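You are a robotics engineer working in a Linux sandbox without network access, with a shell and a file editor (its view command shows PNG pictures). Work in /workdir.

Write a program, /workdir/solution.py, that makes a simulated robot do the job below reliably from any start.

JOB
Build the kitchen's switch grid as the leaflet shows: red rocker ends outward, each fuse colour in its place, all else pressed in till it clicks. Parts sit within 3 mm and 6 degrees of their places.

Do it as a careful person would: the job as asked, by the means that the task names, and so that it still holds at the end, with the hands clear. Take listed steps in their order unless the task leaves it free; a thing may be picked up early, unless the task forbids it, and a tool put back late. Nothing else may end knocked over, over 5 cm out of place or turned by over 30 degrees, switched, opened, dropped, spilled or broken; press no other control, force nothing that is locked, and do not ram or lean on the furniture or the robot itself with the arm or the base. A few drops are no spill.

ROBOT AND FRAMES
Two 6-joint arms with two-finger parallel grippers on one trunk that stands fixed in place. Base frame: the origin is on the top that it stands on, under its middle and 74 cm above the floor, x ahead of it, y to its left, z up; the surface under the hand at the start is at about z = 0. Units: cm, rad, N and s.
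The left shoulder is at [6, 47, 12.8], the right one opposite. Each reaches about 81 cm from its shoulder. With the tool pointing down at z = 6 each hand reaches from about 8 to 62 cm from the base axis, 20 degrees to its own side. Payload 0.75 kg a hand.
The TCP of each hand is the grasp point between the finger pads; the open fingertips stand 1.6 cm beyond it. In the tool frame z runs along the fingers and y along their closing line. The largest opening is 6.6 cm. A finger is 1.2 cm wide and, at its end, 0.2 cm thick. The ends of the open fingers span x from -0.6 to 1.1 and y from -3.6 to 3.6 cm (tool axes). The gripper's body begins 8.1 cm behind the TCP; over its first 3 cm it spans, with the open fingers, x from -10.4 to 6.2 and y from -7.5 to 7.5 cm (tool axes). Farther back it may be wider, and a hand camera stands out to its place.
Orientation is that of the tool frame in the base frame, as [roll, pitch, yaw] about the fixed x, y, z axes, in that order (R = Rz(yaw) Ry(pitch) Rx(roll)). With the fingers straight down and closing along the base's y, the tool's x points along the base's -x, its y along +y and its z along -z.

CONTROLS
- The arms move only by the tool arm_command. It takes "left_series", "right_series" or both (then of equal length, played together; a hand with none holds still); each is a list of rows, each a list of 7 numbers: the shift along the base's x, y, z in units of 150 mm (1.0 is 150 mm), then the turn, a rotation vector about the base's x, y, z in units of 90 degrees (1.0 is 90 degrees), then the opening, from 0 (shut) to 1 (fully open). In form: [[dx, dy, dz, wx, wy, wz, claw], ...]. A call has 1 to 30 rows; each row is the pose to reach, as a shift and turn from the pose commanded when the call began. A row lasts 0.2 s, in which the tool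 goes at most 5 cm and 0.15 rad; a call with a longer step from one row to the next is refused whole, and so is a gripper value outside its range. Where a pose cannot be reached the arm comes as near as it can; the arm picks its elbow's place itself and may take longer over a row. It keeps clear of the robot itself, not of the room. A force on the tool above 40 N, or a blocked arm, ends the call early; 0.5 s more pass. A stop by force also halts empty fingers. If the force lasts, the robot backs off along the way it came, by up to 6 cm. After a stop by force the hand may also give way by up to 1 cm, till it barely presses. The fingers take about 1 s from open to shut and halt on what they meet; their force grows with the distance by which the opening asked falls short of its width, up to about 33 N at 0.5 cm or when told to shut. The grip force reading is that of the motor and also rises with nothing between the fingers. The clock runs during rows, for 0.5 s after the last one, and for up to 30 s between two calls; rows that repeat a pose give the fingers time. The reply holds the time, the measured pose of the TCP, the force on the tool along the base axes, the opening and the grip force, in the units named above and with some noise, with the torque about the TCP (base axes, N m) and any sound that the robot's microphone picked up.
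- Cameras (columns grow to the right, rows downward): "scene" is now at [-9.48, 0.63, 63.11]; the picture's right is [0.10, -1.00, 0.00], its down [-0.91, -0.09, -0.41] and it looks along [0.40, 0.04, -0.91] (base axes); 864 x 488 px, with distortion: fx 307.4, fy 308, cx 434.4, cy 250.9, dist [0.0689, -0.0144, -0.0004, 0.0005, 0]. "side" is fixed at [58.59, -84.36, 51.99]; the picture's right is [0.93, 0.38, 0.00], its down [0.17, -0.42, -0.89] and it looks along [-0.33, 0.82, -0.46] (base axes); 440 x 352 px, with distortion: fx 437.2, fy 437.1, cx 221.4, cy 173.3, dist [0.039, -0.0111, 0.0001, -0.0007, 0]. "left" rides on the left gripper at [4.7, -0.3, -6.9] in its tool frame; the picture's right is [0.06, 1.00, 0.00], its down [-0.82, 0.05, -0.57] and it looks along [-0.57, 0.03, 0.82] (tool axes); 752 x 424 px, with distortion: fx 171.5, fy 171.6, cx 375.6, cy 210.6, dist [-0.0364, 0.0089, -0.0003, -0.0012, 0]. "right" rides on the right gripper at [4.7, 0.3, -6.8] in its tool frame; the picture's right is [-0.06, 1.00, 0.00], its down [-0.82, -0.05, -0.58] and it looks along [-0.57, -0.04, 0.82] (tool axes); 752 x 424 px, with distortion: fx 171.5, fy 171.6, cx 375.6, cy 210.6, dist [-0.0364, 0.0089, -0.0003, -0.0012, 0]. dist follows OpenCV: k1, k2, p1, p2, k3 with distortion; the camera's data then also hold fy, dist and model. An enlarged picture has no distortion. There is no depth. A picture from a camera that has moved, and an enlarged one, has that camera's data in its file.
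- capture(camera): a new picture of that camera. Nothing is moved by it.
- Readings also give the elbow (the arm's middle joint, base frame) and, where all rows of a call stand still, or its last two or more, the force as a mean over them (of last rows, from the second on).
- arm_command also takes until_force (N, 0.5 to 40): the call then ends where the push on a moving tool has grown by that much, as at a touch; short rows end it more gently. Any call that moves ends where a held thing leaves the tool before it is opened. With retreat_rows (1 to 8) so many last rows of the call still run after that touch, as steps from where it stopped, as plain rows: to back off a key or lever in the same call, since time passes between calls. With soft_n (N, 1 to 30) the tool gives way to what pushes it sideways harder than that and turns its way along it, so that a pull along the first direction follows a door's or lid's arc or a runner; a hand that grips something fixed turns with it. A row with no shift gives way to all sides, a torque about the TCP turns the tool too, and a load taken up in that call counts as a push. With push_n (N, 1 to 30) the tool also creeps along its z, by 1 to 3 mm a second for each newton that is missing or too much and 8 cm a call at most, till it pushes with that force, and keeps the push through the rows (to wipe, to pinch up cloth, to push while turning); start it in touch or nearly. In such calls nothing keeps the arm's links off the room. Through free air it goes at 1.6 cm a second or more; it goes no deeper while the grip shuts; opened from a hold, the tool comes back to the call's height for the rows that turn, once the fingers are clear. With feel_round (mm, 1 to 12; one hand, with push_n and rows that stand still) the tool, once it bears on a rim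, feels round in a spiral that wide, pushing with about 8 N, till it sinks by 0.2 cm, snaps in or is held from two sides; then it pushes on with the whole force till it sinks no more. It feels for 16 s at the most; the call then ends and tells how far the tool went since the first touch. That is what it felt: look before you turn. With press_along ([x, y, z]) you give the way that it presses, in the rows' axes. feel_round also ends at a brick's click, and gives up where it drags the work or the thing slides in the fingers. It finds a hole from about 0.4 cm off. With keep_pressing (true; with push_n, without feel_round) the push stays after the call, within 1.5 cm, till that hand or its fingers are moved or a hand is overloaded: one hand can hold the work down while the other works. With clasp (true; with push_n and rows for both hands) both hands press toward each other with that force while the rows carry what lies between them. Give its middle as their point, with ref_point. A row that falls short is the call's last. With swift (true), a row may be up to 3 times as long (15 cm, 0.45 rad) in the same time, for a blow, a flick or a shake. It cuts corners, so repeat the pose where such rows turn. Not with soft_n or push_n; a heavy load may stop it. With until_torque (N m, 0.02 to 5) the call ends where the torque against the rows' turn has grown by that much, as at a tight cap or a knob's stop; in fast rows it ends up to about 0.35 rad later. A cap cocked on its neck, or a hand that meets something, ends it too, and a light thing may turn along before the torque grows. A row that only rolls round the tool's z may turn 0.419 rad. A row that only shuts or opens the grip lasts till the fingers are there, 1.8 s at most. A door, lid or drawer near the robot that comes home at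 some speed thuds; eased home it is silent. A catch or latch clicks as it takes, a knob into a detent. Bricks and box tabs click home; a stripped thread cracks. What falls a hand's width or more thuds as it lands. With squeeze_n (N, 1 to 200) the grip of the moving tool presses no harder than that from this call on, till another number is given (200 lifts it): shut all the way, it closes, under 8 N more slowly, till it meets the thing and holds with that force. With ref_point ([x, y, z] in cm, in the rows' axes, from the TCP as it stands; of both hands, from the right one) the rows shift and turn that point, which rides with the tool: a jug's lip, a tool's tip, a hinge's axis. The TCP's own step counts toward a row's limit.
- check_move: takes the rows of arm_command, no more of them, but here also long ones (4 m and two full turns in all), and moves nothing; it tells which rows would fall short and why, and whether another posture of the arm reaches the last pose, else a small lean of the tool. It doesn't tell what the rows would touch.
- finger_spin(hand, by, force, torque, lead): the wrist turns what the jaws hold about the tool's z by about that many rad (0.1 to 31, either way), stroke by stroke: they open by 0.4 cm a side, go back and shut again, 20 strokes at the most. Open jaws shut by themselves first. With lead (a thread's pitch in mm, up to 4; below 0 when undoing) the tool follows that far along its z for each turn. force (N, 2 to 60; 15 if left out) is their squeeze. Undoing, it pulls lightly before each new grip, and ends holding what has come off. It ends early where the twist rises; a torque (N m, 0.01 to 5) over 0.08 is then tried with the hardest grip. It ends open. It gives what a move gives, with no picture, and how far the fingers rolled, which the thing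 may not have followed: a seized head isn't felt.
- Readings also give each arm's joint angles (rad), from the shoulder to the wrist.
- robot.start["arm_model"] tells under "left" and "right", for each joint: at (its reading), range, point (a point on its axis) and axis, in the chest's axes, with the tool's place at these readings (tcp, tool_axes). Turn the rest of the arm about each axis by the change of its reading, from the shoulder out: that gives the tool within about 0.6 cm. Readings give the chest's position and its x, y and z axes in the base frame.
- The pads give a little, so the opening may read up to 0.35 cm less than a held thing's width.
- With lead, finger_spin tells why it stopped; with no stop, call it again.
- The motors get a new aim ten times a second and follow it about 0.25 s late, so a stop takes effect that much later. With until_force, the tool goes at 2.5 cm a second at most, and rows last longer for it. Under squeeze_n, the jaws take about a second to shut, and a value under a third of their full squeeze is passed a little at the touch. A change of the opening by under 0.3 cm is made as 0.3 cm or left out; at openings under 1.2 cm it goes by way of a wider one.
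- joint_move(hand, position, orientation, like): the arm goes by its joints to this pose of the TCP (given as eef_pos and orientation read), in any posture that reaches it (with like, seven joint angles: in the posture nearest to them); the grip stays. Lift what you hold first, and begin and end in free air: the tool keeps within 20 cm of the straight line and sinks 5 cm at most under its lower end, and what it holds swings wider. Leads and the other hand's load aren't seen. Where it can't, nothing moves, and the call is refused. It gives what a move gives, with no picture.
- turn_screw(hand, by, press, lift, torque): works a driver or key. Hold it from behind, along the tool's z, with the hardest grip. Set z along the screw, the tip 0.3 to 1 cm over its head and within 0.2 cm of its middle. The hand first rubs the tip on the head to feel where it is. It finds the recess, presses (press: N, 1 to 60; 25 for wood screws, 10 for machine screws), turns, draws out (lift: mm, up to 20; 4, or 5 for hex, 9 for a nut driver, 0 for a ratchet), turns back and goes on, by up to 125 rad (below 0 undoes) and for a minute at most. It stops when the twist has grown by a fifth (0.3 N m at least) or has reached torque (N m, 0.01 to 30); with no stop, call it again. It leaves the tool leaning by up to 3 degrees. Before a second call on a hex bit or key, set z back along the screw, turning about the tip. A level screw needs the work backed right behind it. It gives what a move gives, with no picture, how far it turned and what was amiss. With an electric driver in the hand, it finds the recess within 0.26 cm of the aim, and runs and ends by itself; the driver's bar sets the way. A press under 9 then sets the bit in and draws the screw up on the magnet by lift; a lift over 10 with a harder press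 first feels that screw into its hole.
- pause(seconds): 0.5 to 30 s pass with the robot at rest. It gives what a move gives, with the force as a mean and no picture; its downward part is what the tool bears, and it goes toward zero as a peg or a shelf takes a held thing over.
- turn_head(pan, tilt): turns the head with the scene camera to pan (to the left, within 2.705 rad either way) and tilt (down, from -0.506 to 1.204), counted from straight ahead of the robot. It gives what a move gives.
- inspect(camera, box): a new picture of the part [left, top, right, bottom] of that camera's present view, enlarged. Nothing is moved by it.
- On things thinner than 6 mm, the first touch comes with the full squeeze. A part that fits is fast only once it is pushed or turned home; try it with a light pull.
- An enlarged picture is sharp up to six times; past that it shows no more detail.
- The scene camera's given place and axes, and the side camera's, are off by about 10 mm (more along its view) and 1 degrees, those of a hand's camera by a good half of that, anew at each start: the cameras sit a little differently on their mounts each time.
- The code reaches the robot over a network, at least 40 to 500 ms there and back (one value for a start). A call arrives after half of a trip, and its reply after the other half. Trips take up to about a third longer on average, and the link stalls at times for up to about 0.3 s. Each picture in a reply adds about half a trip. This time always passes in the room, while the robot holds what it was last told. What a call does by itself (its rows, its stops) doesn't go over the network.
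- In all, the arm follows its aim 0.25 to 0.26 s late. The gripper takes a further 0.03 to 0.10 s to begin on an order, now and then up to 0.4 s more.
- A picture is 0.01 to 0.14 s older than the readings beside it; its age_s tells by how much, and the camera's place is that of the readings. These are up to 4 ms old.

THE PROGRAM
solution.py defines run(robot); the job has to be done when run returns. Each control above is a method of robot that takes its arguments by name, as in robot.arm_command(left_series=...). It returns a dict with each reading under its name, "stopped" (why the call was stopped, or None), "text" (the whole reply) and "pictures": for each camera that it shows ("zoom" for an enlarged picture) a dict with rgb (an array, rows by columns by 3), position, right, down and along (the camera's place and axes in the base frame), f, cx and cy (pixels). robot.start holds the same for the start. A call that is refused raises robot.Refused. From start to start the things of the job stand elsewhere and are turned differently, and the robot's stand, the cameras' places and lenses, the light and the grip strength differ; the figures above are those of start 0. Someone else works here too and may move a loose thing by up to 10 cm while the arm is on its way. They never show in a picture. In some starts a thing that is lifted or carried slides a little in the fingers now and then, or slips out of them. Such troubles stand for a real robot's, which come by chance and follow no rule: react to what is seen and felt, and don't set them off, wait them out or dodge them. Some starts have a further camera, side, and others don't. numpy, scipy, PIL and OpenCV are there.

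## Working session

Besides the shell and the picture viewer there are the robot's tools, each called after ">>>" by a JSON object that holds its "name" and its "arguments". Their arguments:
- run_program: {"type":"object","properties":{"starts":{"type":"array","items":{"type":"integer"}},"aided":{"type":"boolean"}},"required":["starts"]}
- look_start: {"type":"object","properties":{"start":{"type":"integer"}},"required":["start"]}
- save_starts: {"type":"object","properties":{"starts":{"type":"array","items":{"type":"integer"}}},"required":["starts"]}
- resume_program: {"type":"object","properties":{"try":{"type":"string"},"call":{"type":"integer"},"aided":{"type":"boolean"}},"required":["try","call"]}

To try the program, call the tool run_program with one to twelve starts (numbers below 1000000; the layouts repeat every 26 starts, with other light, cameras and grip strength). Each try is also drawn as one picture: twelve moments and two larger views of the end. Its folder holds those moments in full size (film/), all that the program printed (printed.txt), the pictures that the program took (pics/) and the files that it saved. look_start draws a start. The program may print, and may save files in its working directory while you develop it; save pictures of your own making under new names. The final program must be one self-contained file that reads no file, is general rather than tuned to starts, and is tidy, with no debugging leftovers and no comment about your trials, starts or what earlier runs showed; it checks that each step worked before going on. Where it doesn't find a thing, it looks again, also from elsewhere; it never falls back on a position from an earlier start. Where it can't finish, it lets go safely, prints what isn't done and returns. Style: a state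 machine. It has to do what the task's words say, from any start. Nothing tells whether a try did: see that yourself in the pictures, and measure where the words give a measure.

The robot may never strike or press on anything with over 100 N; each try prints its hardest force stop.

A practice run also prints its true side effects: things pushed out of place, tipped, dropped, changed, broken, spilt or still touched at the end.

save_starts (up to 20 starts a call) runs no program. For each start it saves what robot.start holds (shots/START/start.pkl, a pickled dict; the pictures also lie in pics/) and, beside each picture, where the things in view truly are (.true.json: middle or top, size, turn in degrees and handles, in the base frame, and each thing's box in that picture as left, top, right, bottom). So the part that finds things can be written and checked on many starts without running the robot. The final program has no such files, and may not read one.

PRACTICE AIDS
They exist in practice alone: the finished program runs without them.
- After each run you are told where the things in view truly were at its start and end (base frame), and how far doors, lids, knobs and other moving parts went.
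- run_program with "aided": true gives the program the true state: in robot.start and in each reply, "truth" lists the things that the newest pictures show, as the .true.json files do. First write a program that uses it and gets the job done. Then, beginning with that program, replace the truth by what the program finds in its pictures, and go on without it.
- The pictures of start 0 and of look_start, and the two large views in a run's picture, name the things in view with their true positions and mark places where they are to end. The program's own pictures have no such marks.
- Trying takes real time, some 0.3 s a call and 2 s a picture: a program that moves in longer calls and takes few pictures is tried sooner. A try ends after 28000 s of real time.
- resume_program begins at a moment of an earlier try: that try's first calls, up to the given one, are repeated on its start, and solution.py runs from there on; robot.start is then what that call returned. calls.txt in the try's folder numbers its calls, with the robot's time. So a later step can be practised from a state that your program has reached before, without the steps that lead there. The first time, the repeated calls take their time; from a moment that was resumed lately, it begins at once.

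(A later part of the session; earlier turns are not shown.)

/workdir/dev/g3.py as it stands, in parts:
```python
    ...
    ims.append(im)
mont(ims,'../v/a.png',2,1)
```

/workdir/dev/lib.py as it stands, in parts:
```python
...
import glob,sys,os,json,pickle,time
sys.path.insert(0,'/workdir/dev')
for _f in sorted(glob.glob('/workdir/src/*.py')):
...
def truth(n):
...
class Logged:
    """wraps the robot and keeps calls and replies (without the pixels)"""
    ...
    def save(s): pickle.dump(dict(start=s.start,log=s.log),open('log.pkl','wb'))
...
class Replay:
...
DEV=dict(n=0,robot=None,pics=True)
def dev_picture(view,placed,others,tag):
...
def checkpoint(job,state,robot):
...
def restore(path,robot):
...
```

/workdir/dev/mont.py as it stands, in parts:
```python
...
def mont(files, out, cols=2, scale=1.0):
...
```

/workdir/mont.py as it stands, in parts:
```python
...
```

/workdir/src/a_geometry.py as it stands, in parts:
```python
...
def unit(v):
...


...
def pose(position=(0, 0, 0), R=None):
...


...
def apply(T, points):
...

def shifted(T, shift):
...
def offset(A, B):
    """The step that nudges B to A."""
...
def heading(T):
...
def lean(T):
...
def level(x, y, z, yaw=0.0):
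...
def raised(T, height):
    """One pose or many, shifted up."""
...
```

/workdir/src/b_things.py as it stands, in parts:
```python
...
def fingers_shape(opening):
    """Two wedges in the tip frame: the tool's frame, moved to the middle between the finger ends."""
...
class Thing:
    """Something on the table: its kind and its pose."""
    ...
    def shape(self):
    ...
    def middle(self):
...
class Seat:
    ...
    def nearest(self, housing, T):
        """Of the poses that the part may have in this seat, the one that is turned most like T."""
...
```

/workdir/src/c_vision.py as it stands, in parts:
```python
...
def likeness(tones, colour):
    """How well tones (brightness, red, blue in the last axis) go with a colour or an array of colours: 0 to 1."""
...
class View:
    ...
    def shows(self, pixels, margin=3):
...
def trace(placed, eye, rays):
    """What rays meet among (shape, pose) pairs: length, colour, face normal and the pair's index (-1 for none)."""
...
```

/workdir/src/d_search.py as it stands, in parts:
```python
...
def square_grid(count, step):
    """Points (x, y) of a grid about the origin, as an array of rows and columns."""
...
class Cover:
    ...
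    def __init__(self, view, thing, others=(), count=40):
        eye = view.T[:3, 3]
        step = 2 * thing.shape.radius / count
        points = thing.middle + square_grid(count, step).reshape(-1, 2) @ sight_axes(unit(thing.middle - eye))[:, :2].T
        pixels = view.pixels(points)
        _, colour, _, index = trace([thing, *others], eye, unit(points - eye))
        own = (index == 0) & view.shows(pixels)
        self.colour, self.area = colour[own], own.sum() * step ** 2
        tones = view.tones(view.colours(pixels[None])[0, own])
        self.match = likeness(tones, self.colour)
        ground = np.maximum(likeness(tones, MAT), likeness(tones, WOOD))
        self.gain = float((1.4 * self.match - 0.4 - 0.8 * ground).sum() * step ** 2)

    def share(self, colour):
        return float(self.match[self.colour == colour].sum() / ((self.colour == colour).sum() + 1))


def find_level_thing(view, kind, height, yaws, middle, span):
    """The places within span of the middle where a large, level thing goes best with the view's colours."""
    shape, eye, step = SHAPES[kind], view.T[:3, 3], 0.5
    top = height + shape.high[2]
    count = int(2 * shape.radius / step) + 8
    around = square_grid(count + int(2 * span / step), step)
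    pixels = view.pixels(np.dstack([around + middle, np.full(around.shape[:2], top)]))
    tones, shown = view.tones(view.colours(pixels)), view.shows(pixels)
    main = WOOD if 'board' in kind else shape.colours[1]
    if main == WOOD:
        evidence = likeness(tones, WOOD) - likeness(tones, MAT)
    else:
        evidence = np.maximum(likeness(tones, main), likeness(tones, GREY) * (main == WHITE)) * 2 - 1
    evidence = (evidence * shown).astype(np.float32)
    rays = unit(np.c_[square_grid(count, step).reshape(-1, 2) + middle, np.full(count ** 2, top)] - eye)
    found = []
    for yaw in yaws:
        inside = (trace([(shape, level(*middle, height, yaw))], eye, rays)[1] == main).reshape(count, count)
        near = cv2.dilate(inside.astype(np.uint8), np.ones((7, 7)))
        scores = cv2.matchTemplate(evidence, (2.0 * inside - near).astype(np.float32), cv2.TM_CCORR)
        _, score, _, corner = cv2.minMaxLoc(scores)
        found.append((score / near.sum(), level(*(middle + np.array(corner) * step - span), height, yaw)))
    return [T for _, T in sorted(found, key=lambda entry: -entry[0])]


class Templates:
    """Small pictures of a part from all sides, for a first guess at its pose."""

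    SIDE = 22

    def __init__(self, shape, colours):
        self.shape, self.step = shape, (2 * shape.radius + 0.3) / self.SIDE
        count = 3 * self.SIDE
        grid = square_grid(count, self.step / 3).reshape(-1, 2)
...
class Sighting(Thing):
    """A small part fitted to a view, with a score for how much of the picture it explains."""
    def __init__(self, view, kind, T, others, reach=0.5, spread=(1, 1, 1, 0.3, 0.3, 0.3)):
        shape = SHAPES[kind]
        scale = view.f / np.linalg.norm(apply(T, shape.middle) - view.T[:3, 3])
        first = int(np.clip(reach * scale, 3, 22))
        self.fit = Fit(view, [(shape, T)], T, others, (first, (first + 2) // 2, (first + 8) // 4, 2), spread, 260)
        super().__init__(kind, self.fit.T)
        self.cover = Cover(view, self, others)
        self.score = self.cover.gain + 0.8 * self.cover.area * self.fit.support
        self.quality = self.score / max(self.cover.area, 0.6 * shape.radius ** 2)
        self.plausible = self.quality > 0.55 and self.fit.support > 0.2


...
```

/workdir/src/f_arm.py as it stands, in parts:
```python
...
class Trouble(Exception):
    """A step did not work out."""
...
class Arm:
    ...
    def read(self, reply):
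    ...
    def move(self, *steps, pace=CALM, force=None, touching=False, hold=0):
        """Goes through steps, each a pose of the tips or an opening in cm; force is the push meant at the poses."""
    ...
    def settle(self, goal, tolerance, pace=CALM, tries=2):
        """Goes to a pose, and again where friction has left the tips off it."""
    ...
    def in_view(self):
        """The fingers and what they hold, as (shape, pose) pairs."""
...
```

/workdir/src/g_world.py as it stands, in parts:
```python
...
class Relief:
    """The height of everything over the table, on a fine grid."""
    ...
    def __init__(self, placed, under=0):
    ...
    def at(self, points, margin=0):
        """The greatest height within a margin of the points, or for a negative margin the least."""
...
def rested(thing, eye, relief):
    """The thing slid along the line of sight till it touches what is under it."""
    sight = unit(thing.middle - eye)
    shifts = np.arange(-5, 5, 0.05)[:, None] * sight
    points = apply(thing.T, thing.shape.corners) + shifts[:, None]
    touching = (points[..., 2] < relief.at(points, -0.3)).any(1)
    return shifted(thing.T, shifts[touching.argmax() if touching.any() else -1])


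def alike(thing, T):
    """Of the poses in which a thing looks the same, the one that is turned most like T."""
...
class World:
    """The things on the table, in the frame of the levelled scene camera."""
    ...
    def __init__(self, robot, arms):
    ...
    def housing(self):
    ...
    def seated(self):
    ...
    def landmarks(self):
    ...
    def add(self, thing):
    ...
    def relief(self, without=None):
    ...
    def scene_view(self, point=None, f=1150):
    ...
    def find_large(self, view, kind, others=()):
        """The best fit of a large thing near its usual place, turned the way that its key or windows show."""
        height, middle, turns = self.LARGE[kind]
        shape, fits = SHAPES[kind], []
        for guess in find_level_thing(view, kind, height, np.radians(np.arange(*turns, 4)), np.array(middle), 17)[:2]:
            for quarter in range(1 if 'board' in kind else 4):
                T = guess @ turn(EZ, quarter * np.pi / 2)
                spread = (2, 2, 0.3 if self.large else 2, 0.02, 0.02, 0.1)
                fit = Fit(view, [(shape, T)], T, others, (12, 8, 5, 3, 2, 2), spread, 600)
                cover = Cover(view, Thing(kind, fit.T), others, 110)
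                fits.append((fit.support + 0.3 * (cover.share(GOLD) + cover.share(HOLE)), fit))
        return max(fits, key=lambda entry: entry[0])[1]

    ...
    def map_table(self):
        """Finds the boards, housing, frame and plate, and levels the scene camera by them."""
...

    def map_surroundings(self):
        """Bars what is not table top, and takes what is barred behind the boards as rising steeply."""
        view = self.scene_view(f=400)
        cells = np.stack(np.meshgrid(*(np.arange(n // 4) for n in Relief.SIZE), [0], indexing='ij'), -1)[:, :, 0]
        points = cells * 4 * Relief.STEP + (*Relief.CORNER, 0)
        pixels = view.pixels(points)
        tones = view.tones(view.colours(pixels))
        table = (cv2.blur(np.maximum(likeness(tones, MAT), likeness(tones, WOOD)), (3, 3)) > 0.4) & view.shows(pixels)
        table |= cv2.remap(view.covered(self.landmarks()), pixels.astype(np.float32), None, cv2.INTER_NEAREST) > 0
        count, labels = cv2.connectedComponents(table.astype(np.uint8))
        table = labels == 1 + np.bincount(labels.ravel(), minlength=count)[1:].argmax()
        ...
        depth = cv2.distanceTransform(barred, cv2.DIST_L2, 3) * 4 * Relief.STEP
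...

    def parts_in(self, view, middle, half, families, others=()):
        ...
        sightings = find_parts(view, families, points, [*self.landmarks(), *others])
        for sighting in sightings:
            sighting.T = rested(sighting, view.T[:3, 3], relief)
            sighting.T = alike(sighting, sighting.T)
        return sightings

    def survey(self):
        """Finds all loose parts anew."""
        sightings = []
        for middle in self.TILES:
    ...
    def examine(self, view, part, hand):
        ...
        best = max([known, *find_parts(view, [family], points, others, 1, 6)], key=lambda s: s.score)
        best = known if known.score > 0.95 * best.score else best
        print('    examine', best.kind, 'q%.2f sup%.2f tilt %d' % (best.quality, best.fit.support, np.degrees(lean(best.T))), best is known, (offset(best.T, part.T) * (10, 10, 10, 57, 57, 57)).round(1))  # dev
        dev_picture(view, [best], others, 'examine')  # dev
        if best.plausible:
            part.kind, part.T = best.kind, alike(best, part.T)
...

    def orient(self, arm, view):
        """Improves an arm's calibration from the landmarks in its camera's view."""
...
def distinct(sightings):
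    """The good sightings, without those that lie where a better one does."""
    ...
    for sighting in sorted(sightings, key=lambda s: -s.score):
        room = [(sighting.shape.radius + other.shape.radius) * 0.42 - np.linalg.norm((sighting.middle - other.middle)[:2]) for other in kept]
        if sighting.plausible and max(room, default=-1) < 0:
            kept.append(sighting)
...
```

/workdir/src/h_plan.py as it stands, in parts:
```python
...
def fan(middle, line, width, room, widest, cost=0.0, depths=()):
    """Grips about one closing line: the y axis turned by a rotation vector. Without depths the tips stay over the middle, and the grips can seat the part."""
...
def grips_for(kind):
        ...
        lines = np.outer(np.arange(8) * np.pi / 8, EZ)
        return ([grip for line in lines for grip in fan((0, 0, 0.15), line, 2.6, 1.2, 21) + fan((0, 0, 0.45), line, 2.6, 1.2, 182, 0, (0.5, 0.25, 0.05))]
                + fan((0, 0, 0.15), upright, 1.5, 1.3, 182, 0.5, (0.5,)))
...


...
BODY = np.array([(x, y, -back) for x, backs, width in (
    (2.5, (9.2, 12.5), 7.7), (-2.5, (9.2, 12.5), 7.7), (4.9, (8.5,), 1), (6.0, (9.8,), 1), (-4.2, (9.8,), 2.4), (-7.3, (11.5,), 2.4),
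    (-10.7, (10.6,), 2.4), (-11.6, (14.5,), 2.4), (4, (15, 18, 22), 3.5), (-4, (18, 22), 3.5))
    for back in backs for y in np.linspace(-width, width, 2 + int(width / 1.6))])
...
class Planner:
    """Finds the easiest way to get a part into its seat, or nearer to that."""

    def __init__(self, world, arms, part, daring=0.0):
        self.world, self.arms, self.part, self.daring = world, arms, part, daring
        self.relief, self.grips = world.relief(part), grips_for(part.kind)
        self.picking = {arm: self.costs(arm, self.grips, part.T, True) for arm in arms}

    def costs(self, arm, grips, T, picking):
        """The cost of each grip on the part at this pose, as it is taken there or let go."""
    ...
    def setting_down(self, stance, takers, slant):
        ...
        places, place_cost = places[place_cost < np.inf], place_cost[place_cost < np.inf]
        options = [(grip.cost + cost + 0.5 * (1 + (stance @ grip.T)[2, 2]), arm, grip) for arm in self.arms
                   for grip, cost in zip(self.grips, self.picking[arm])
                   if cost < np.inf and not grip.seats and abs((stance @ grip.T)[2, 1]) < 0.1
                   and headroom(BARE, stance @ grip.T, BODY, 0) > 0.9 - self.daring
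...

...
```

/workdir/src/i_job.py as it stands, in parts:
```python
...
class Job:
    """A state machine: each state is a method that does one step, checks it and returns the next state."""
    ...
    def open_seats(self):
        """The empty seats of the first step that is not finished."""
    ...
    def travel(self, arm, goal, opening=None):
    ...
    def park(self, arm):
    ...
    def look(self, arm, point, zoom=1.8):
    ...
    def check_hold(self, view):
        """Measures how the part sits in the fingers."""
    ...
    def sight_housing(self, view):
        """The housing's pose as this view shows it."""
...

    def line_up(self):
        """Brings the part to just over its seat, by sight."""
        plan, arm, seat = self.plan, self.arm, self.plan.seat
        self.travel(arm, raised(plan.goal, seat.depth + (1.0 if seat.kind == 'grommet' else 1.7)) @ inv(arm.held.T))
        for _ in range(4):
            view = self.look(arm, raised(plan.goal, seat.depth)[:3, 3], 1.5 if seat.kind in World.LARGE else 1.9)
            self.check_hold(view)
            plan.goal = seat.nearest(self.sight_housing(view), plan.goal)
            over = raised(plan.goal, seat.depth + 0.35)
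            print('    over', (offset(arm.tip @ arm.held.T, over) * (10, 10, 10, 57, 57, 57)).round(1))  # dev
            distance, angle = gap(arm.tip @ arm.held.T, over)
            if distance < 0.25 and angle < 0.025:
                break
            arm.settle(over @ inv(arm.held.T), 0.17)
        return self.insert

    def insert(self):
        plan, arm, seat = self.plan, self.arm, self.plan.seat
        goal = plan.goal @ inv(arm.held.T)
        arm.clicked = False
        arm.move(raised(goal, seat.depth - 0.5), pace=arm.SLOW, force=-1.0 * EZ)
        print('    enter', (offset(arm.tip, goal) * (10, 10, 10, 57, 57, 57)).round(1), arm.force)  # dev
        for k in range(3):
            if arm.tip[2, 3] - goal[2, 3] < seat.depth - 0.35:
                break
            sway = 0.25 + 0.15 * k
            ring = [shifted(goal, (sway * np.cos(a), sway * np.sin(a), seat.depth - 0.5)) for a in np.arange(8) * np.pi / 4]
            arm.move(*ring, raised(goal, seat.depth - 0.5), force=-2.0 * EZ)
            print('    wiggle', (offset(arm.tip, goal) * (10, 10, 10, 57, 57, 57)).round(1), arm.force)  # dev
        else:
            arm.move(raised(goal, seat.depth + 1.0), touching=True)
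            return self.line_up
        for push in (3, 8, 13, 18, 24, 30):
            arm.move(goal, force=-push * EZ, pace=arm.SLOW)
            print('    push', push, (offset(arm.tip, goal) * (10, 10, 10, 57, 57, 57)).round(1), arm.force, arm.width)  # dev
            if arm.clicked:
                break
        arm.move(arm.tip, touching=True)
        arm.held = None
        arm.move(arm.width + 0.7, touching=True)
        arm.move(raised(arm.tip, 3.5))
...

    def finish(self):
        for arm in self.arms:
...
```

```bash
cd /workdir/runs; sed -n '/choose/,$p' 010_start9/printed.txt | head -48 | cut -c1-150; echo; sed -n '/choose/,$p' 010_start1/printed.txt | head -42 | cut -c1-150; ls 010_start9/*.jpg | tr '\n' ' '
```

```text
[31 42s] choose
[31 42s] approach
  PLAN left grommet [25.1 32.2  2.5] tilt 143 w2.6 slant -24 -> 28 spot [25.  38.   2.5] cost 6.5
    orient left blur 12 tries 0 sup 0.59 n 51 [ 0.7  0.7  0.4 -2.4  1.  -0.9]
    examine grommet q1.14 sup0.37 tilt 143 True [-0.8 -0.3  2.2 -0.5 -0.8  1.3]
[33 47s] grasp
      settle [-2.3 -0.5 -1.8  1.6  3.8 -7.2]
      settle [-0.2  0.6 -0.8  1.4  6.6 -4.8]
    width 2.42 of 2.60 [ 0.3  0.6 -0.5  0.1  0.4 -0.4]
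[37 52s] set_down
    orient left blur 17 tries 0 sup 0.54 n 128 [-0.3 -0.1 -0.   2.7 -5.5  2.8]
    hold sup 0.27 n 113 [-0.1  0.   0.1 -0.7  0.1 -1.3]
      settle [-1.5  1.7  0.1 -2.8  3.  -1. ]
    down [-0.4  1.1  1.   0.   0.2  0.1] [-7.7  9.3 23.1]
[43 59s] choose
[43 59s] approach
  PLAN left grommet [25.  38.   2.5] tilt 90 w2.6 slant -34 -> 56 spot [23.  34.   1.8] cost 3.9
    orient left blur 8 tries 0 sup 0.94 n 56 [-0.1  0.5 -0.2  0.2  1.  -1.6]
    examine grommet q1.32 sup0.59 tilt 53 False [  3.2 -10.   -0.9  13.9 -53.8 169.6]
[45 62s] choose
[45 62s] approach
  PLAN left grommet [25.3 37.2  2.5] tilt 53 w2.6 slant 53 -> 0 seat [30.8  6.8  1.9] cost 0.4
    orient left blur 19 tries 0 sup 0.44 n 83 [-0.1  0.9 -0.6  0.9 -2.4 -0.1]
    examine grommet q1.22 sup0.47 tilt 46 True [-0.7  1.5 -1.9  7.3 -0.3  2.9]
[47 67s] grasp
      settle [-0.6 -0.6 -1.   2.1  5.7 -5. ]
    width 2.46 of 2.60 [-0.5 -1.3 -1.4 -0.   0.6 -0. ]
[50 70s] line_up
    orient left blur 11 tries 0 sup 0.69 n 71 [-1.1  0.1 -0.5 -1.6 -1.  -0.9]
    hold sup 0.67 n 86 [-1.3  0.   0.5  2.2 -5.7 -0.1]
    housing sup 0.68 n 71 [ 1.1  0.1  0.2  0.1 -0.   0.1]
    over [ 1.1  3.5  2.9 -6.3 -1.4 -0.2]
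      settle [ 0.8  5.7 -2.5  1.5  3.7  6.8]
      settle [-0.2  1.  -2.4  5.7  6.2  1.6]
    orient left blur 11 tries 0 sup 0.53 n 36 [-1.   0.1 -0.4  1.2  3.   0.4]
    hold sup 0.67 n 86 [-0.1 -0.   0.1  0.4 -0.8  0.1]
    housing sup 0.50 n 37 [ 0.8 -0.2  0.2 -0.   0.   0.4]
    over [ 0.8 -0.3 -2.1 -0.8 -0.2 -0.4]
[56 76s] insert
    enter [-0.2 -0.4  2.  -0.2  0.   0. ] [-3.1  6.1  2.2]
    push 3 [-0.  -0.5  1.8 -0.1 -0.  -0. ] [ 1.  -2.3 11.2] 2.46
    push 8 [ 0.2 -0.5  1.3 -0.   0.   0. ] [-0.2  1.9 11.4] 2.46
    push 13 [ 0.3 -0.6  1.2 -0.1 -0.   0.1] [ 2.9 -0.4 18. ] 2.46
    push 18 [ 0.2 -0.6  1.1 -0.1 -0.   0.1] [ 2.2 -1.2 27.8] 2.46
    push 24 [ 0.3 -0.6  1.  -0.1 -0.   0.1] [ 0.5  1.9 32.8] 2.46
    push 30 [ 0.2 -0.6  0.9 -0.2  0.1  0.1] [ 0.2  0.9 37.2] 2.46
    orient left blur 9 tries 0 sup 0.57 n 236 [-0.8  0.4 -0.7 -2.9  0.4 -1.8]
[67 86s] choose

[31 35s] choose
[31 35s] approach
  PLAN left grommet [40.7 17.9  1.3] tilt 87 w2.6 slant 3 -> 6 spot [15.  30.   1.3] cost 6.5
    orient left blur 10 tries 2 sup 0.32 n 275 [-0.  -1.  -0.1  0.   1.8  0.3]
    examine grommet q1.11 sup0.44 tilt 157 False [ -1.3  -0.9  -0.3  71.7 -80.9  62.6]
[33 40s] choose
[33 40s] approach
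  PLAN left grommet [37.6 44.1  2. ] tilt 177 w2.6 slant 52 -> -36 spot [15.  30.   1.3] cost 8.0
    orient left blur 30 tries 0 sup 0.44 n 78 [-2.1  0.8 -1.7 -1.1  2.3  1. ]
    examine grommet q0.93 sup0.25 tilt 53 False [ -2.7 -14.4  -1.  121.   69.7 -57.5]
[35 45s] choose
[35 45s] approach
  PLAN left grommet [37.4 42.7  2.1] tilt 53 w2.6 slant -32 -> 20 seat [22.6  7.3  1.9] cost 1.0
    orient left blur 10 tries 0 sup 0.52 n 350 [-1.1  1.2 -0.8 -0.8  3.8 -0.6]
    examine grommet q1.25 sup0.54 tilt 42 False [ -3.1  10.8   0.6  -0.2 -14.3 -56.2]
[37 49s] choose
[37 49s] approach
  PLAN left grommet [37.1 43.7  2.2] tilt 42 w2.6 slant 35 -> -6 seat [22.6  7.3  1.9] cost 1.1
    orient left blur 13 tries 2 sup 0.37 n 323 [-0.3  0.9 -1.2 -0.4  3.3 -0.5]
    examine grommet q0.75 sup0.26 tilt 170 False [  0.5  -0.7   1.9  -2.7 144.5  -0.3]
[39 53s] choose
[39 53s] approach
  PLAN left grommet [37.  43.7  2.1] tilt 170 w2.6 slant 44 -> -36 spot [ 9.  20.   1.3] cost 7.5
    orient left blur 17 tries 0 sup 0.43 n 117 [-0.4 -0.7 -0.4  0.7 -1.6  1.1]
    examine grommet q0.88 sup0.25 tilt 130 False [ 6.8 -3.4 -1.3 50.1 -0.1 64.3]
[42 59s] choose
[42 59s] approach
  PLAN left grommet [37.7 43.4  2. ] tilt 130 w2.6 slant -11 -> 28 spot [ 9.  26.   1.3] cost 6.8
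    orient left blur 7 tries 0 sup 0.43 n 263 [ 0.4  0.6 -0.5 -3.5  3.6  0.6]
    examine grommet q1.28 sup0.57 tilt 42 False [ -7.2   3.8  -0.1  92.3 -45.8 -89.7]
[45 64s] choose
[45 64s] approach
  PLAN left grommet [37.1 43.7  2.2] tilt 42 w2.6 slant 28 -> -13 seat [22.6  7.3  1.9] cost 1.0
    orient left blur 9 tries 2 sup 0.22 n 194 [-0.1  0.5 -0.1  0.4  1.9  1.4]
    examine grommet q0.86 sup0.31 tilt 35 True [-0.2 -0.4 -4.2  3.4 -6.8  1.6]
[48 71s] grasp
      settle [-1.6 -0.6 -1.3 -0.2  2.3 -2.8]
      settle [-0.6 -0.8  0.3 -2.8  3.5 -3.2]
    width 2.45 of 2.60 [-0.3 -0.7  0.4 -0.1  0.1 -0.2]
[52 75s] line_up
    orient left blur 8 tries 2 sup 0.36 n 193 [-0.5 -0.2  0.4 -1.4 -1.4 -0.5]
    hold sup 0.20 n 79 [ 0.8 -0.5 -0.2 -0.3 -0.2 -0.1]
010_start9/d033_examine.jpg 010_start9/d039_hold.jpg 010_start9/d045_examine.jpg 010_start9/d047_examine.jpg 010_start9/d052_hold.jpg 010_start9/d056_hold.jpg 010_start9/d067_seated.jpg 010_start9/d074_hold.jpg 
```

```bash
cd /workdir/runs; python - <<'E'
import cv2,glob,sys,numpy as np
sys.path.insert(0,'/workdir/dev')
from mont import mont
fs=sorted(glob.glob('010_start9/d*.jpg'))[:7]+sorted(glob.glob('010_start1/d*.jpg'))[:8]
ims=[]
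for f in fs:
    im=cv2.imread(f); h,w=im.shape[:2]; im=(255*(im/255.)**0.6).astype(np.uint8)[h//2-110:h//2+110,w//2-130:w//2+130].copy(); cv2.putText(im,f[4:20],(2,12),0,0.45,(0,0,255)); ims.append(im)
mont(ims,'../v/a.png',5,1.25)
E
```

```text
(no output)
```

View /workdir/v/a.png

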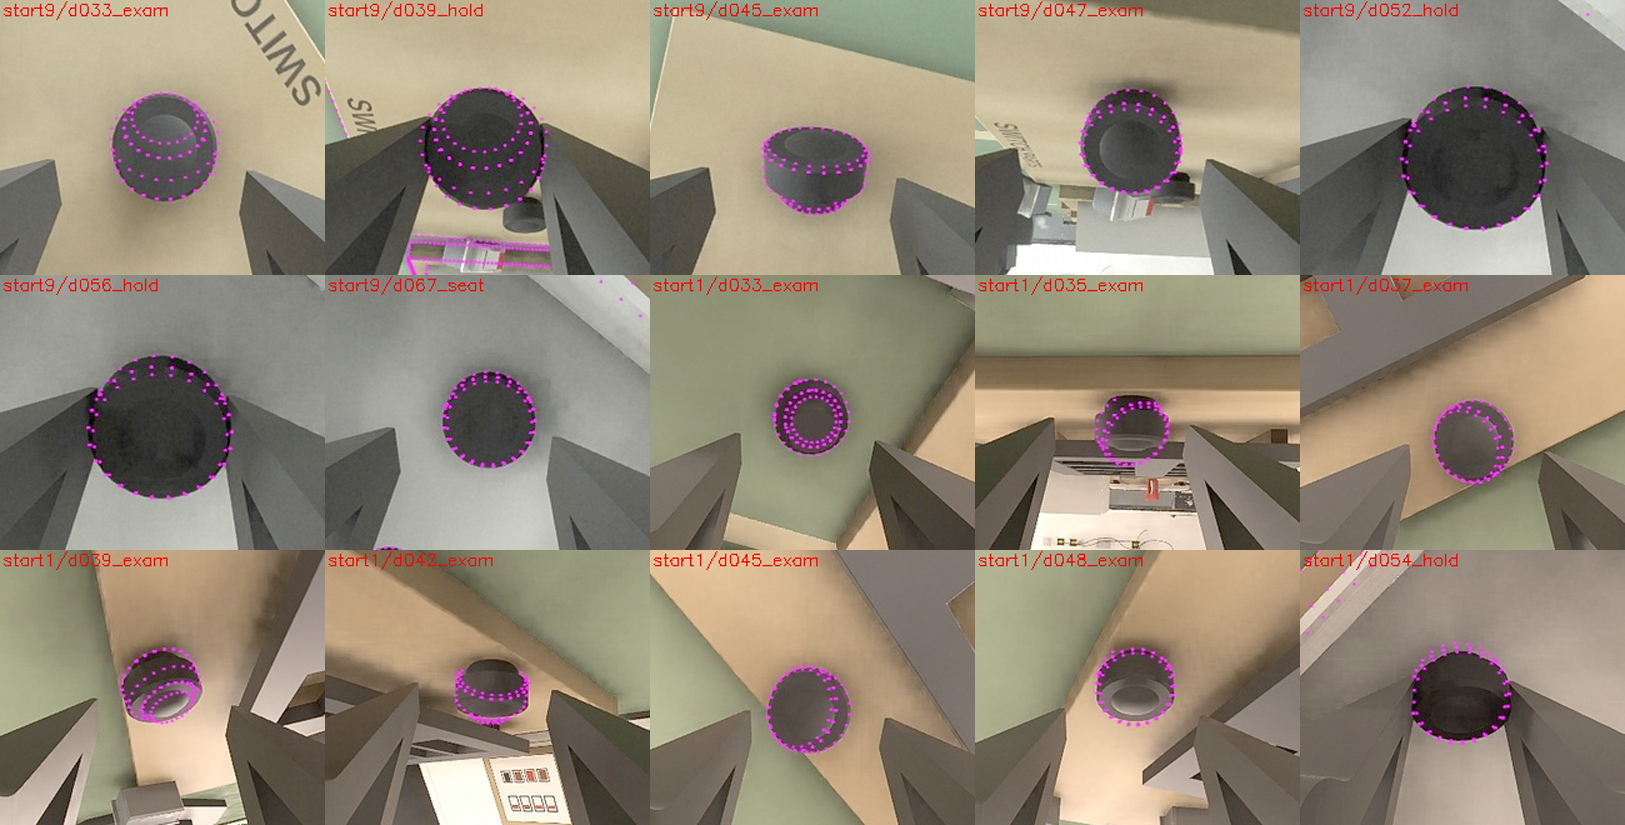

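```bash
cd /workdir
cd dev; cat > gr1.py <<'E'
from lib import *
cv2.setNumThreads(1); DEV['pics']=False
def load(run,ck,calls):
    R=Replay(run); job,_=restore(f'../runs/{run}/ck{ck:03d}.pkl',R); w=job.world; a=job.arms[0]; V=[]
    for c in calls:
        l=R.log[c-1]; R.i=c-1
        if l['args']['camera']=='scene': V.append(w.scene_view())
        else: v=a.look(); w.orient(a,v); v.hand=a.in_view()[:1]; v.hand=[(fingers_shape(3.8),a.tip)]; V.append(v)
    return w,V
def stances(flat):
    tilts=(62,90) if flat else (20,40,62,76,90,115,140,160)
    return [np.eye(3),rot(EX*np.pi)]+[rot(EZ*a*np.pi/8)@rot(EY*np.radians(t)) for t in tilts for a in range(16)]
def test(w,V,p):
    rel=Relief(w.landmarks()); sh=SHAPES['grommet']; out=[]; t0=time.process_time()
    flat=rel.at(p,1.6)==rel.at(p,-1.6); v=V[-1]
    for R in stances(flat):
        T=rested(Thing('grommet',pose(p-R@sh.middle,R)),v.T[:3,3],rel); lying=abs(R[2,2])<0.99
        rs=(0.01,0.01,0.15) if flat else (0.1,0.1,0.15)
        s=Sighting(v,'grommet',T,w.landmarks()+getattr(v,'hand',[]),0.5,(0.6,0.6,0.01 if flat else 0.1,*rs))
        ss=[s]+[Sighting(u,'grommet',s.T,w.landmarks()+getattr(u,'hand',[]),0.2,(0.04,0.04,0.01,.003,.003,.003)) for u in V[:-1]]
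        out.append((sum(x.cover.gain for x in ss),sum(x.fit.support*x.fit.count*0.03 for x in ss),round(np.degrees(lean(s.T))),round(np.degrees(np.arctan2(s.T[1,2],s.T[0,2])))))
    print('flat',flat,'%.1fs'%(time.process_time()-t0))
    for k in (0,1): print('   ',[(round(o[0]+k*o[1],2),)+o[2:] for o in sorted(out,key=lambda o:-o[0]-k*o[1])[:4]])
import io,contextlib
for run,ck,calls,p in (('010_start9',31,(33,),(25.1,32.3,2)),('010_start9',43,(45,),(25.3,37.2,2.5)),('010_start9',43,(45,47),(25.3,37.2,2.5)),('010_start1',31,(33,),(40.7,17.9,1)),
     *[('010_start1',31,(c,),(37.2,43.8,2)) for c in (35,37,39,42,45,48)],('010_start1',31,(37,45),(37.2,43.8,2))):
    with contextlib.redirect_stdout(io.StringIO()): w,V=load(run,ck,calls)
    print(run,calls,end=' '); test(w,V,np.array(p))
print([(t['centre'],t['tilt']) for n in (9,1) for t in truth(n) if 'grom' in t['name']])
E
OMP_NUM_THREADS=1 python gr1.py
```

```text
010_start9 (33,) flat True 0.4s
    [(5.54, 0, 69), (4.94, 180, -169), (4.44, 62, 113), (4.41, 62, 134)]
    [(6.71, 0, 69), (5.65, 180, -169), (5.08, 62, 134), (5.07, 62, 91)]
010_start9 (45,) flat True 0.3s
    [(4.04, 180, 90), (3.91, 62, 95), (3.87, 62, 108), (3.77, 90, 110)]
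    [(5.13, 62, 95), (5.04, 180, 90), (4.8, 62, 108), (4.54, 90, 110)]
010_start9 (45, 47) flat True 0.7s
    [(8.93, 62, 112), (8.71, 62, 87), (8.5, 90, 88), (8.16, 90, 112)]
    [(10.49, 62, 112), (10.09, 62, 87), (9.56, 90, 88), (9.37, 90, 112)]
010_start1 (33,) flat True 0.3s
    [(4.56, 180, -36), (4.11, 0, 27), (3.86, 62, 159), (3.84, 62, -112)]
    [(5.99, 180, -36), (5.22, 0, 27), (4.62, 62, -136), (4.62, 62, 179)]
010_start1 (35,) flat False 1.9s
    [(3.26, 19, 90), (3.24, 19, 114), (3.13, 18, 145), (3.12, 39, 87)]
    [(4.26, 0, -97), (3.81, 19, 90), (3.69, 18, 145), (3.67, 19, 114)]
010_start1 (37,) flat False 1.3s
    [(4.89, 1, 39), (4.69, 177, -128), (4.66, 163, 123), (4.66, 17, 44)]
    [(6.41, 1, 39), (6.11, 17, 44), (6.11, 18, 23), (6.09, 161, -114)]
010_start1 (39,) flat False 1.3s
    [(2.79, 0, -53), (2.49, 18, -153), (2.49, 19, -140), (2.48, 19, -116)]
    [(3.78, 0, -53), (3.16, 18, -153), (3.09, 18, 178), (3.07, 161, -163)]
010_start1 (42,) flat False 1.5s
    [(3.25, 1, -57), (3.02, 179, 145), (2.75, 20, 62), (2.73, 19, 39)]
    [(4.37, 1, -57), (3.88, 179, 145), (3.26, 19, 39), (3.24, 19, -46)]
010_start1 (45,) flat False 1.3s
    [(5.05, 0, 44), (4.88, 20, -20), (4.87, 19, -5), (4.86, 20, -47)]
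    [(6.53, 0, 44), (6.41, 19, -5), (6.35, 19, -64), (6.28, 20, -20)]
010_start1 (48,) flat False 1.3s
    [(3.95, 1, 32), (3.6, 161, -72), (3.56, 162, -88), (3.55, 161, 118)]
    [(5.17, 1, 32), (4.51, 161, -72), (4.49, 161, 118), (4.43, 160, -54)]
010_start1 (37, 45) flat False 2.5s
    [(9.96, 0, 16), (9.48, 178, -162), (9.47, 20, -20), (9.47, 19, -6)]
    [(12.93, 0, 16), (12.33, 19, -6), (12.2, 41, 22), (12.14, 20, -20)]
[([29.7, 26.4, 2.0], 0), ([26.0, 32.2, 2.0], 0), ([38.9, 44.7, 2.0], 0), ([42.7, 19.0, 0.8], 180)]
```

```bash
cd /workdir; python - <<'E'
p='src/d_search.py'; s=open(p).read()
s=s.replace('''        self.gain = float((1.4 * self.match - 0.4 - 0.8 * ground).sum() * step ** 2)
''','''        self.gain = float((1.4 * self.match - 0.4 - 0.8 * ground).sum() * step ** 2)
        around = (index != 0) & np.isin(colour, (WOOD, UNKNOWN)) & view.shows(pixels)
        tones = view.tones(view.colours(pixels[None])[0, around])
        self.spill = float(likeness(tones, thing.shape.colours[0]).sum() / (around.sum() + 50))
''')
s=s.replace("        self.plausible = self.quality > 0.55 and self.fit.support > 0.2\n","        self.plausible = self.quality > 0.55 and self.fit.support > 0.2 and self.cover.spill < 0.25\n        self.eye = view.T[:3, 3]\n")
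i=s.index("def find_level_thing("); j=s.index("class Templates:")
s=s[:i]+'''def find_level_thing(view, placed, height, yaws, middle, span):
    """Level poses within span of the middle where some shapes go best with the view's colours, the best first."""
    eye, step = view.T[:3, 3], 0.5
    top = height + placed[0][0].high[2]
    count = int(2 * placed[0][0].radius / step) + 12
    around = square_grid(count + int(2 * span / step), step)
    pixels = view.pixels(np.dstack([around + middle, np.full(around.shape[:2], top)]))
    tones, shown = view.tones(view.colours(pixels)), view.shows(pixels)
    evidence = {colour: 2 * likeness(tones, colour) - 1 for colour in (SLATE, SILVER)}
    evidence[WOOD] = likeness(tones, WOOD) - likeness(tones, MAT)
    evidence[WHITE] = 2 * np.maximum(likeness(tones, WHITE), likeness(tones, GREY)) - 1
    rays = unit(np.c_[square_grid(count, step).reshape(-1, 2) + middle, np.full(count ** 2, top)] - eye)
    found = []
    for yaw in yaws:
        colours = trace([(shape, level(*middle, height, yaw) @ T) for shape, T in placed], eye, rays)[1].reshape(count, count)
        scores, area = 0, 0
        for colour in evidence.keys() & set(colours.ravel()):
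            inside = (colours == colour).astype(np.float32)
            near = cv2.dilate(inside, np.ones((7, 7)))
            scores = scores + cv2.matchTemplate((evidence[colour] * shown).astype(np.float32), 2 * inside - near, cv2.TM_CCORR)
            area += near.sum()
        _, score, _, corner = cv2.minMaxLoc(scores)
        found.append((score / area, level(*(middle + np.array(corner) * step - span), height, yaw)))
    return [T for _, T in sorted(found, key=lambda entry: -entry[0])]


'''+s[j:]
open(p,'w').write(s)

p='src/g_world.py'; s=open(p).read()
s=s.replace('''    touching = (points[..., 2] < relief.at(points, -0.3)).any(1)
    return shifted(thing.T, shifts[touching.argmax() if touching.any() else -1])
''','''    free = np.flatnonzero((points[..., 2] >= relief.at(points, -0.3)).all(1))
    return shifted(thing.T, shifts[free[-1] if len(free) else 0])


def resting_grommet(view, point, others, relief):
    """A grommet's outline hardly shows its lean, so each way in which it could rest there is tried."""
    flat = relief.at(point, 1.6) == relief.at(point, -1.6)
    leans = np.radians((48, 62, 90) if flat else (20, 42, 62, 80, 100, 130, 160))
    stances = [np.eye(3), rot(EX * np.pi), *(rot(EZ * k * np.pi / 7) @ rot(EY * angle) for angle in leans for k in range(14))]
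    sightings = []
    for k, R in enumerate(stances):
        T = rested(Thing('grommet', pose(point - R @ SHAPES['grommet'].middle, R)), view.T[:3, 3], relief)
        give = 0.003 if k < 2 else 0.04 if flat else 0.1
        sightings.append(Sighting(view, 'grommet', T, others, 0.5, (0.6, 0.6, 0.01 if flat else 0.08, give, give, 0.15)))
    return max(sightings, key=lambda s: s.cover.gain + 0.03 * s.fit.support * s.fit.count + 0.15 * (lean(s.T) < 0.05))
''')
s=s.replace('''        for sighting in sightings:
            sighting.T = rested(sighting, view.T[:3, 3], relief)
            sighting.T = alike(sighting, sighting.T)
        return sightings
''','''        for sighting in sightings:
            sighting.T = rested(sighting, view.T[:3, 3], relief)
        sightings = [resting_grommet(view, s.middle, [*self.landmarks(), *others], relief) if s.kind == 'grommet' else s
                     for s in distinct(sightings)]
        for sighting in sightings:
            sighting.T = alike(sighting, sighting.T)
        return sightings
''')
s=s.replace('''        best = known if known.score > 0.95 * best.score else best
''','''        best = known if known.score > 0.95 * best.score else best
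        if family == 'grommet':
            best = resting_grommet(view, best.middle, others, Relief(self.landmarks()))
''')
s=s.replace("(sighting.shape.radius + other.shape.radius) * 0.42 - np.linalg.norm((sighting.middle - other.middle)[:2]) for other in kept]",
"(sighting.shape.radius + other.shape.radius) * 0.4\n                - np.linalg.norm(np.cross(sighting.middle - other.middle, unit(other.middle - other.eye))) for other in kept]")
s=s.replace("find_level_thing(view, kind, height,","find_level_thing(view, [(shape, np.eye(4))], height,")
s=s.replace('''    def map_surroundings(self):
''','''    def follow(self, kind):
        """Finds a large thing again, with all that is in it, near where it was."""
        thing = self.large[kind]
        body = [thing, *(self.seated() if kind == 'housing' else [])]
        own = [(part.shape, inv(thing.T) @ part.T) for part in body]
        others = [other for other in self.large.values() if other is not thing]
        view = self.scene_view(thing.middle, 1100)

        def fitted(T):
            return Fit(view, [(shape, T @ U) for shape, U in own], T, others, (12, 8, 5, 3, 2, 2), (2, 2, 0.002, 1e-4, 1e-4, 0.1), 700)

        fit = fitted(level(*thing.T[:2, 3], self.LARGE[kind][0], heading(thing.T)))
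        if fit.support < 0.35:
            yaws = heading(thing.T) + np.radians(np.arange(-40, 41, 5))
            guesses = find_level_thing(view, own, self.LARGE[kind][0], yaws, thing.T[:2, 3], 13)
            fit = max([fit, *map(fitted, guesses[:3])], key=lambda f: f.support)
        print('  follow', kind, offset(fit.T, thing.T).round(2), round(fit.support, 2))  # dev
        if fit.support > 0.25:
            thing.T = fit.T
        return fit.support > 0.25

    def map_surroundings(self):
''')
open(p,'w').write(s)

p='src/h_plan.py'; s=open(p).read()
s=s.replace('''    def __init__(self, world, arms, part, daring=0.0):
        self.world, self.arms, self.part, self.daring = world, arms, part, daring
        self.relief, self.grips = world.relief(part), grips_for(part.kind)
        self.picking = {arm: self.costs(arm, self.grips, part.T, True) for arm in arms}
''','''    def __init__(self, world, arms, part, daring=0.0, holding=None):
        """holding is the plan by which the part has been taken already, if it has."""
        self.world, self.arms, self.part, self.daring = world, arms, part, daring
        self.relief, self.grips = world.relief(part), grips_for(part.kind)
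        self.picking = {arm: self.costs(arm, self.grips, part.T, True) if holding is None else
                        np.array([0 if arm is holding.arm and grip is holding.grip else np.inf for grip in self.grips]) for arm in arms}
''')
s=s.replace("if cost < np.inf and not grip.seats and abs((stance @ grip.T)[2, 1]) < 0.1","if cost < np.inf and abs((stance @ grip.T)[2, 1]) < 0.1")
s=s.replace("options = [(grip.cost + cost + 0.5 *","options = [(grip.cost + grip.seats + cost + 0.5 *")
s=s.replace("fan((0, 0, 0.15), line, 2.6, 1.2, 21)","fan((0, 0, 0.3), line, 2.6, 1.2, 14)")
open(p,'w').write(s)

p='src/i_job.py'; s=open(p).read()
i=s.index("    def line_up(self):"); j=s.index("    def finish(self):")
s=s[:i]+'''    def line_up(self):
        """Brings the part to just over its seat, by sight."""
        plan, arm, seat = self.plan, self.arm, self.plan.seat
        large = seat.kind in World.LARGE
        hover = raised(plan.goal, seat.depth + (1.0 if seat.kind == 'grommet' else 1.7)) @ inv(arm.held.T)
        if large:
            aside = unit(hover[:3, 1] * (1, 1, 0))
            self.travel(arm, shifted(hover, 11 * aside * np.sign(aside @ (arm.chain.shoulder - hover[:3, 3])) + 0.5 * EZ))
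            view = self.look(arm, arm.tip[:3, 3], 1.0)
            plan.goal = seat.nearest(self.sight_housing(view), plan.goal)
            arm.move(raised(plan.goal, seat.depth + 1.7) @ inv(arm.held.T))
        else:
            self.travel(arm, hover)
        for _ in range(4):
            view = self.look(arm, raised(plan.goal, seat.depth)[:3, 3], 1.3 if large or seat.kind == 'grommet' else 1.8)
            self.check_hold(view)
            if not large:
                plan.goal = seat.nearest(self.sight_housing(view), plan.goal)
            over = raised(plan.goal, seat.depth + 0.35)
            print('    over', (offset(arm.tip @ arm.held.T, over) * (10, 10, 10, 57, 57, 57)).round(1))  # dev
            distance, angle = gap(arm.tip @ arm.held.T, over)
            if distance < 0.25 and angle < 0.025:
                break
            arm.settle(over @ inv(arm.held.T), 0.17)
            if gap(arm.tip @ arm.held.T, over)[0] < 0.2 and distance < 2.0 and not large:
                break
        return self.insert

    def insert(self):
        plan, arm, seat = self.plan, self.arm, self.plan.seat
        goal = plan.goal @ inv(arm.held.T)
        arm.clicked = False
        arm.move(raised(goal, seat.depth - 0.5), pace=arm.SLOW, force=-1.0 * EZ)
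        print('    enter', (offset(arm.tip, goal) * (10, 10, 10, 57, 57, 57)).round(1), arm.force)  # dev
        for k in range(4):
            if arm.tip[2, 3] - goal[2, 3] < seat.depth - (0.2 if seat.kind == 'plate' else 0.3):
                break
            sway = 0.25 + 0.15 * k
            ring = [shifted(goal, (sway * np.cos(a), sway * np.sin(a), seat.depth - 0.5)) for a in np.arange(8) * np.pi / 4]
            arm.move(*ring, raised(goal, seat.depth - 0.5), force=-2.0 * EZ)
            print('    wiggle', (offset(arm.tip, goal) * (10, 10, 10, 57, 57, 57)).round(1), arm.force)  # dev
        else:
            if seat.kind != 'plate':
                raise Trouble(f'the {seat.kind} does not go in')
        if seat.kind != 'plate':
            self.push(goal)
        arm.held = None
        arm.move(arm.width + 0.7, touching=True)
        arm.move(raised(arm.tip, 3.0))
        seat.filled = True
        return self.check_seat if arm.clicked else self.press

    def push(self, goal):
        """Pushes straight down at a pose, harder and harder, till something clicks."""
        arm = self.arm
        for push in (3, 8, 13, 18, 23, 28):
            arm.move(goal, force=-push * EZ, pace=arm.SLOW)
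            print('    push', push, (offset(arm.tip, goal) * (10, 10, 10, 57, 57, 57)).round(1), arm.force, arm.width)  # dev
            if arm.clicked or arm.force[2] > 32:
                break
        arm.move(arm.tip, force=0 * EZ)

    def press(self):
        """Presses the part home with the shut fingers."""
        plan, arm = self.plan, self.arm
        point = {'switch': (0, -1.42, BEZEL_TOP), 'holder': (0, 1.08, BEZEL_TOP)}.get(plan.seat.kind, (0, 0, plan.part.shape.high[2]))
        goal = pose(apply(plan.goal, point), arm.tip[:3, :3])
        goal = raised(goal, 0.5 * abs(goal[2, 0]))
        arm.move(0.0)
        arm.settle(raised(goal, 1.2), 0.2)
        dev_picture(self.look(arm, plan.goal[:3, 3]), self.world.landmarks(), arm.in_view(), 'press')  # dev
        self.push(goal)
        arm.move(raised(arm.tip, 2.5), 4.0)
        return self.check_seat

    def check_seat(self):
        view = self.look(self.arm, self.plan.goal[:3, 3])
        dev_picture(view, self.world.landmarks(), self.arm.in_view(), 'seated')  # dev
        return self.choose

    def recover(self):
        """Takes the hands out of the way and looks at everything again."""
        for arm in self.arms:
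            if arm.held and arm.width < self.plan.grip.width - 1.0:
                arm.held = None
            if arm.tip[2, 3] < 12:
                arm.move(raised(arm.tip, 3.5), touching=True)
            self.park(arm)
        for kind in list(self.world.large):
            if 'board' not in kind and not self.world.follow(kind):
                raise Trouble(f'the {kind} is not to be seen')
        self.world.survey()
        return self.replan if any(arm.held for arm in self.arms) else self.choose

    def replan(self):
        """Finds a new way for the part that is in the hand."""
        part = self.plan.part
        seats = [seat for seat in self.open_seats() if seat.kind == part.kind]
        for daring in (0.0, 0.5, 1.0):
            plan = Planner(self.world, self.arms, part, daring, self.plan).best(seats)
            if plan:
                self.plan = plan
                return self.line_up if plan.seat else self.set_down
        self.plan.goal = part.T
        return self.set_down

'''+s[j:]
open(p,'w').write(s)
E
cat > solution.py <<'E'
import sys; sys.path.insert(0,'/workdir/dev')
from lib import *
def run(robot):
    robot=DEV['robot']=Logged(robot); cv2.setNumThreads(1)
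    try:
        job=Job(robot); state=job.begin; n=0; S=job.world.steps; bad=0
        job.world.steps=[S[0][:1],S[1],S[2][1:3],S[3][1:2],S[4][1:2],S[5]]
        while state and n<70 and robot.t<330 and bad<3:
            print(f'[{robot.count} {robot.t:.0f}s] {state.__name__}'); n+=1
            if state.__name__ in ('choose','line_up'): checkpoint(job,state,robot)
            try: state=state()
            except Trouble as e: print('TROUBLE',e); bad+=1; state=job.recover
    finally: robot.save(); print(' \n'*900)
E
cd dev; cat > s4.py <<'E'
from lib import *
import io,contextlib
DEV['pics']=False; cv2.setNumThreads(1)
NAME={'switch module':'switch','fuse holder':'holder','cable grommet':'grommet','fuse carrier':'fuse'}
for run in sys.argv[1:]:
    R=Replay(run); job=Job(R); R.i=3; w=job.world; t0=time.process_time(); n=int(run.split('start')[1])%26
    with contextlib.redirect_stdout(io.StringIO()): w.map_table(); w.map_surroundings(); w.survey()
    tr=truth(n); sh=[t['centre'] for t in tr if 'housing' in t['name']][0]-w.housing.middle; sh[2]=0; tr=[t for t in tr if t['name'] in NAME]; used=set()
    print(run,'%.0fs'%(time.process_time()-t0))
    for s in w.loose:
        k=min(range(len(tr)),key=lambda k:np.linalg.norm(tr[k]['centre']-s.middle-sh)); t=tr[k]; e=s.middle+sh-t['centre']
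        if np.linalg.norm(e)<2: used.add(k)
        if np.linalg.norm(e)>0.6 or abs(np.degrees(lean(s.T))-t['tilt'])>10 or NAME[t['name']] not in s.kind:
            print('  %-10s q%.2f sup%.2f spill%.2f tilt %3d'%(s.kind,s.quality,s.fit.support,s.cover.spill,np.degrees(lean(s.T))),s.middle.round(1),'|',NAME[t['name']],t['tilt'],e.round(1))
    print('  missed',[(NAME[t['name']],t['centre'],t['tilt']) for k,t in enumerate(tr) if k not in used])
E
OMP_NUM_THREADS=1 python s4.py 009_start9 009_start11 010_start1
```

```text
009_start9 9s
  black fuse q1.00 sup0.36 spill0.05 tilt  61 [ 22.2 -49.6   1.6] | fuse 86 [-1.8 -9.7  1. ]
  black fuse q0.86 sup0.22 spill0.21 tilt  76 [50.2 -4.2  1.3] | fuse 86 [3.4 1.6 0.7]
  missed []
009_start11 8s
  black fuse q0.70 sup0.31 spill0.05 tilt  78 [ 28.2 -45.    1.3] | fuse 86 [-0.3  0.4  0.7]
  missed []
010_start1 8s
  switch     q0.80 sup0.22 spill0.18 tilt  35 [49.8 26.7  2.6] | grommet 180 [8.9 8.5 1.8]
  black fuse q0.87 sup0.34 spill0.09 tilt  36 [19.5 -5.9  1.9] | fuse 0 [0.3 0.  0.1]
  missed []
```

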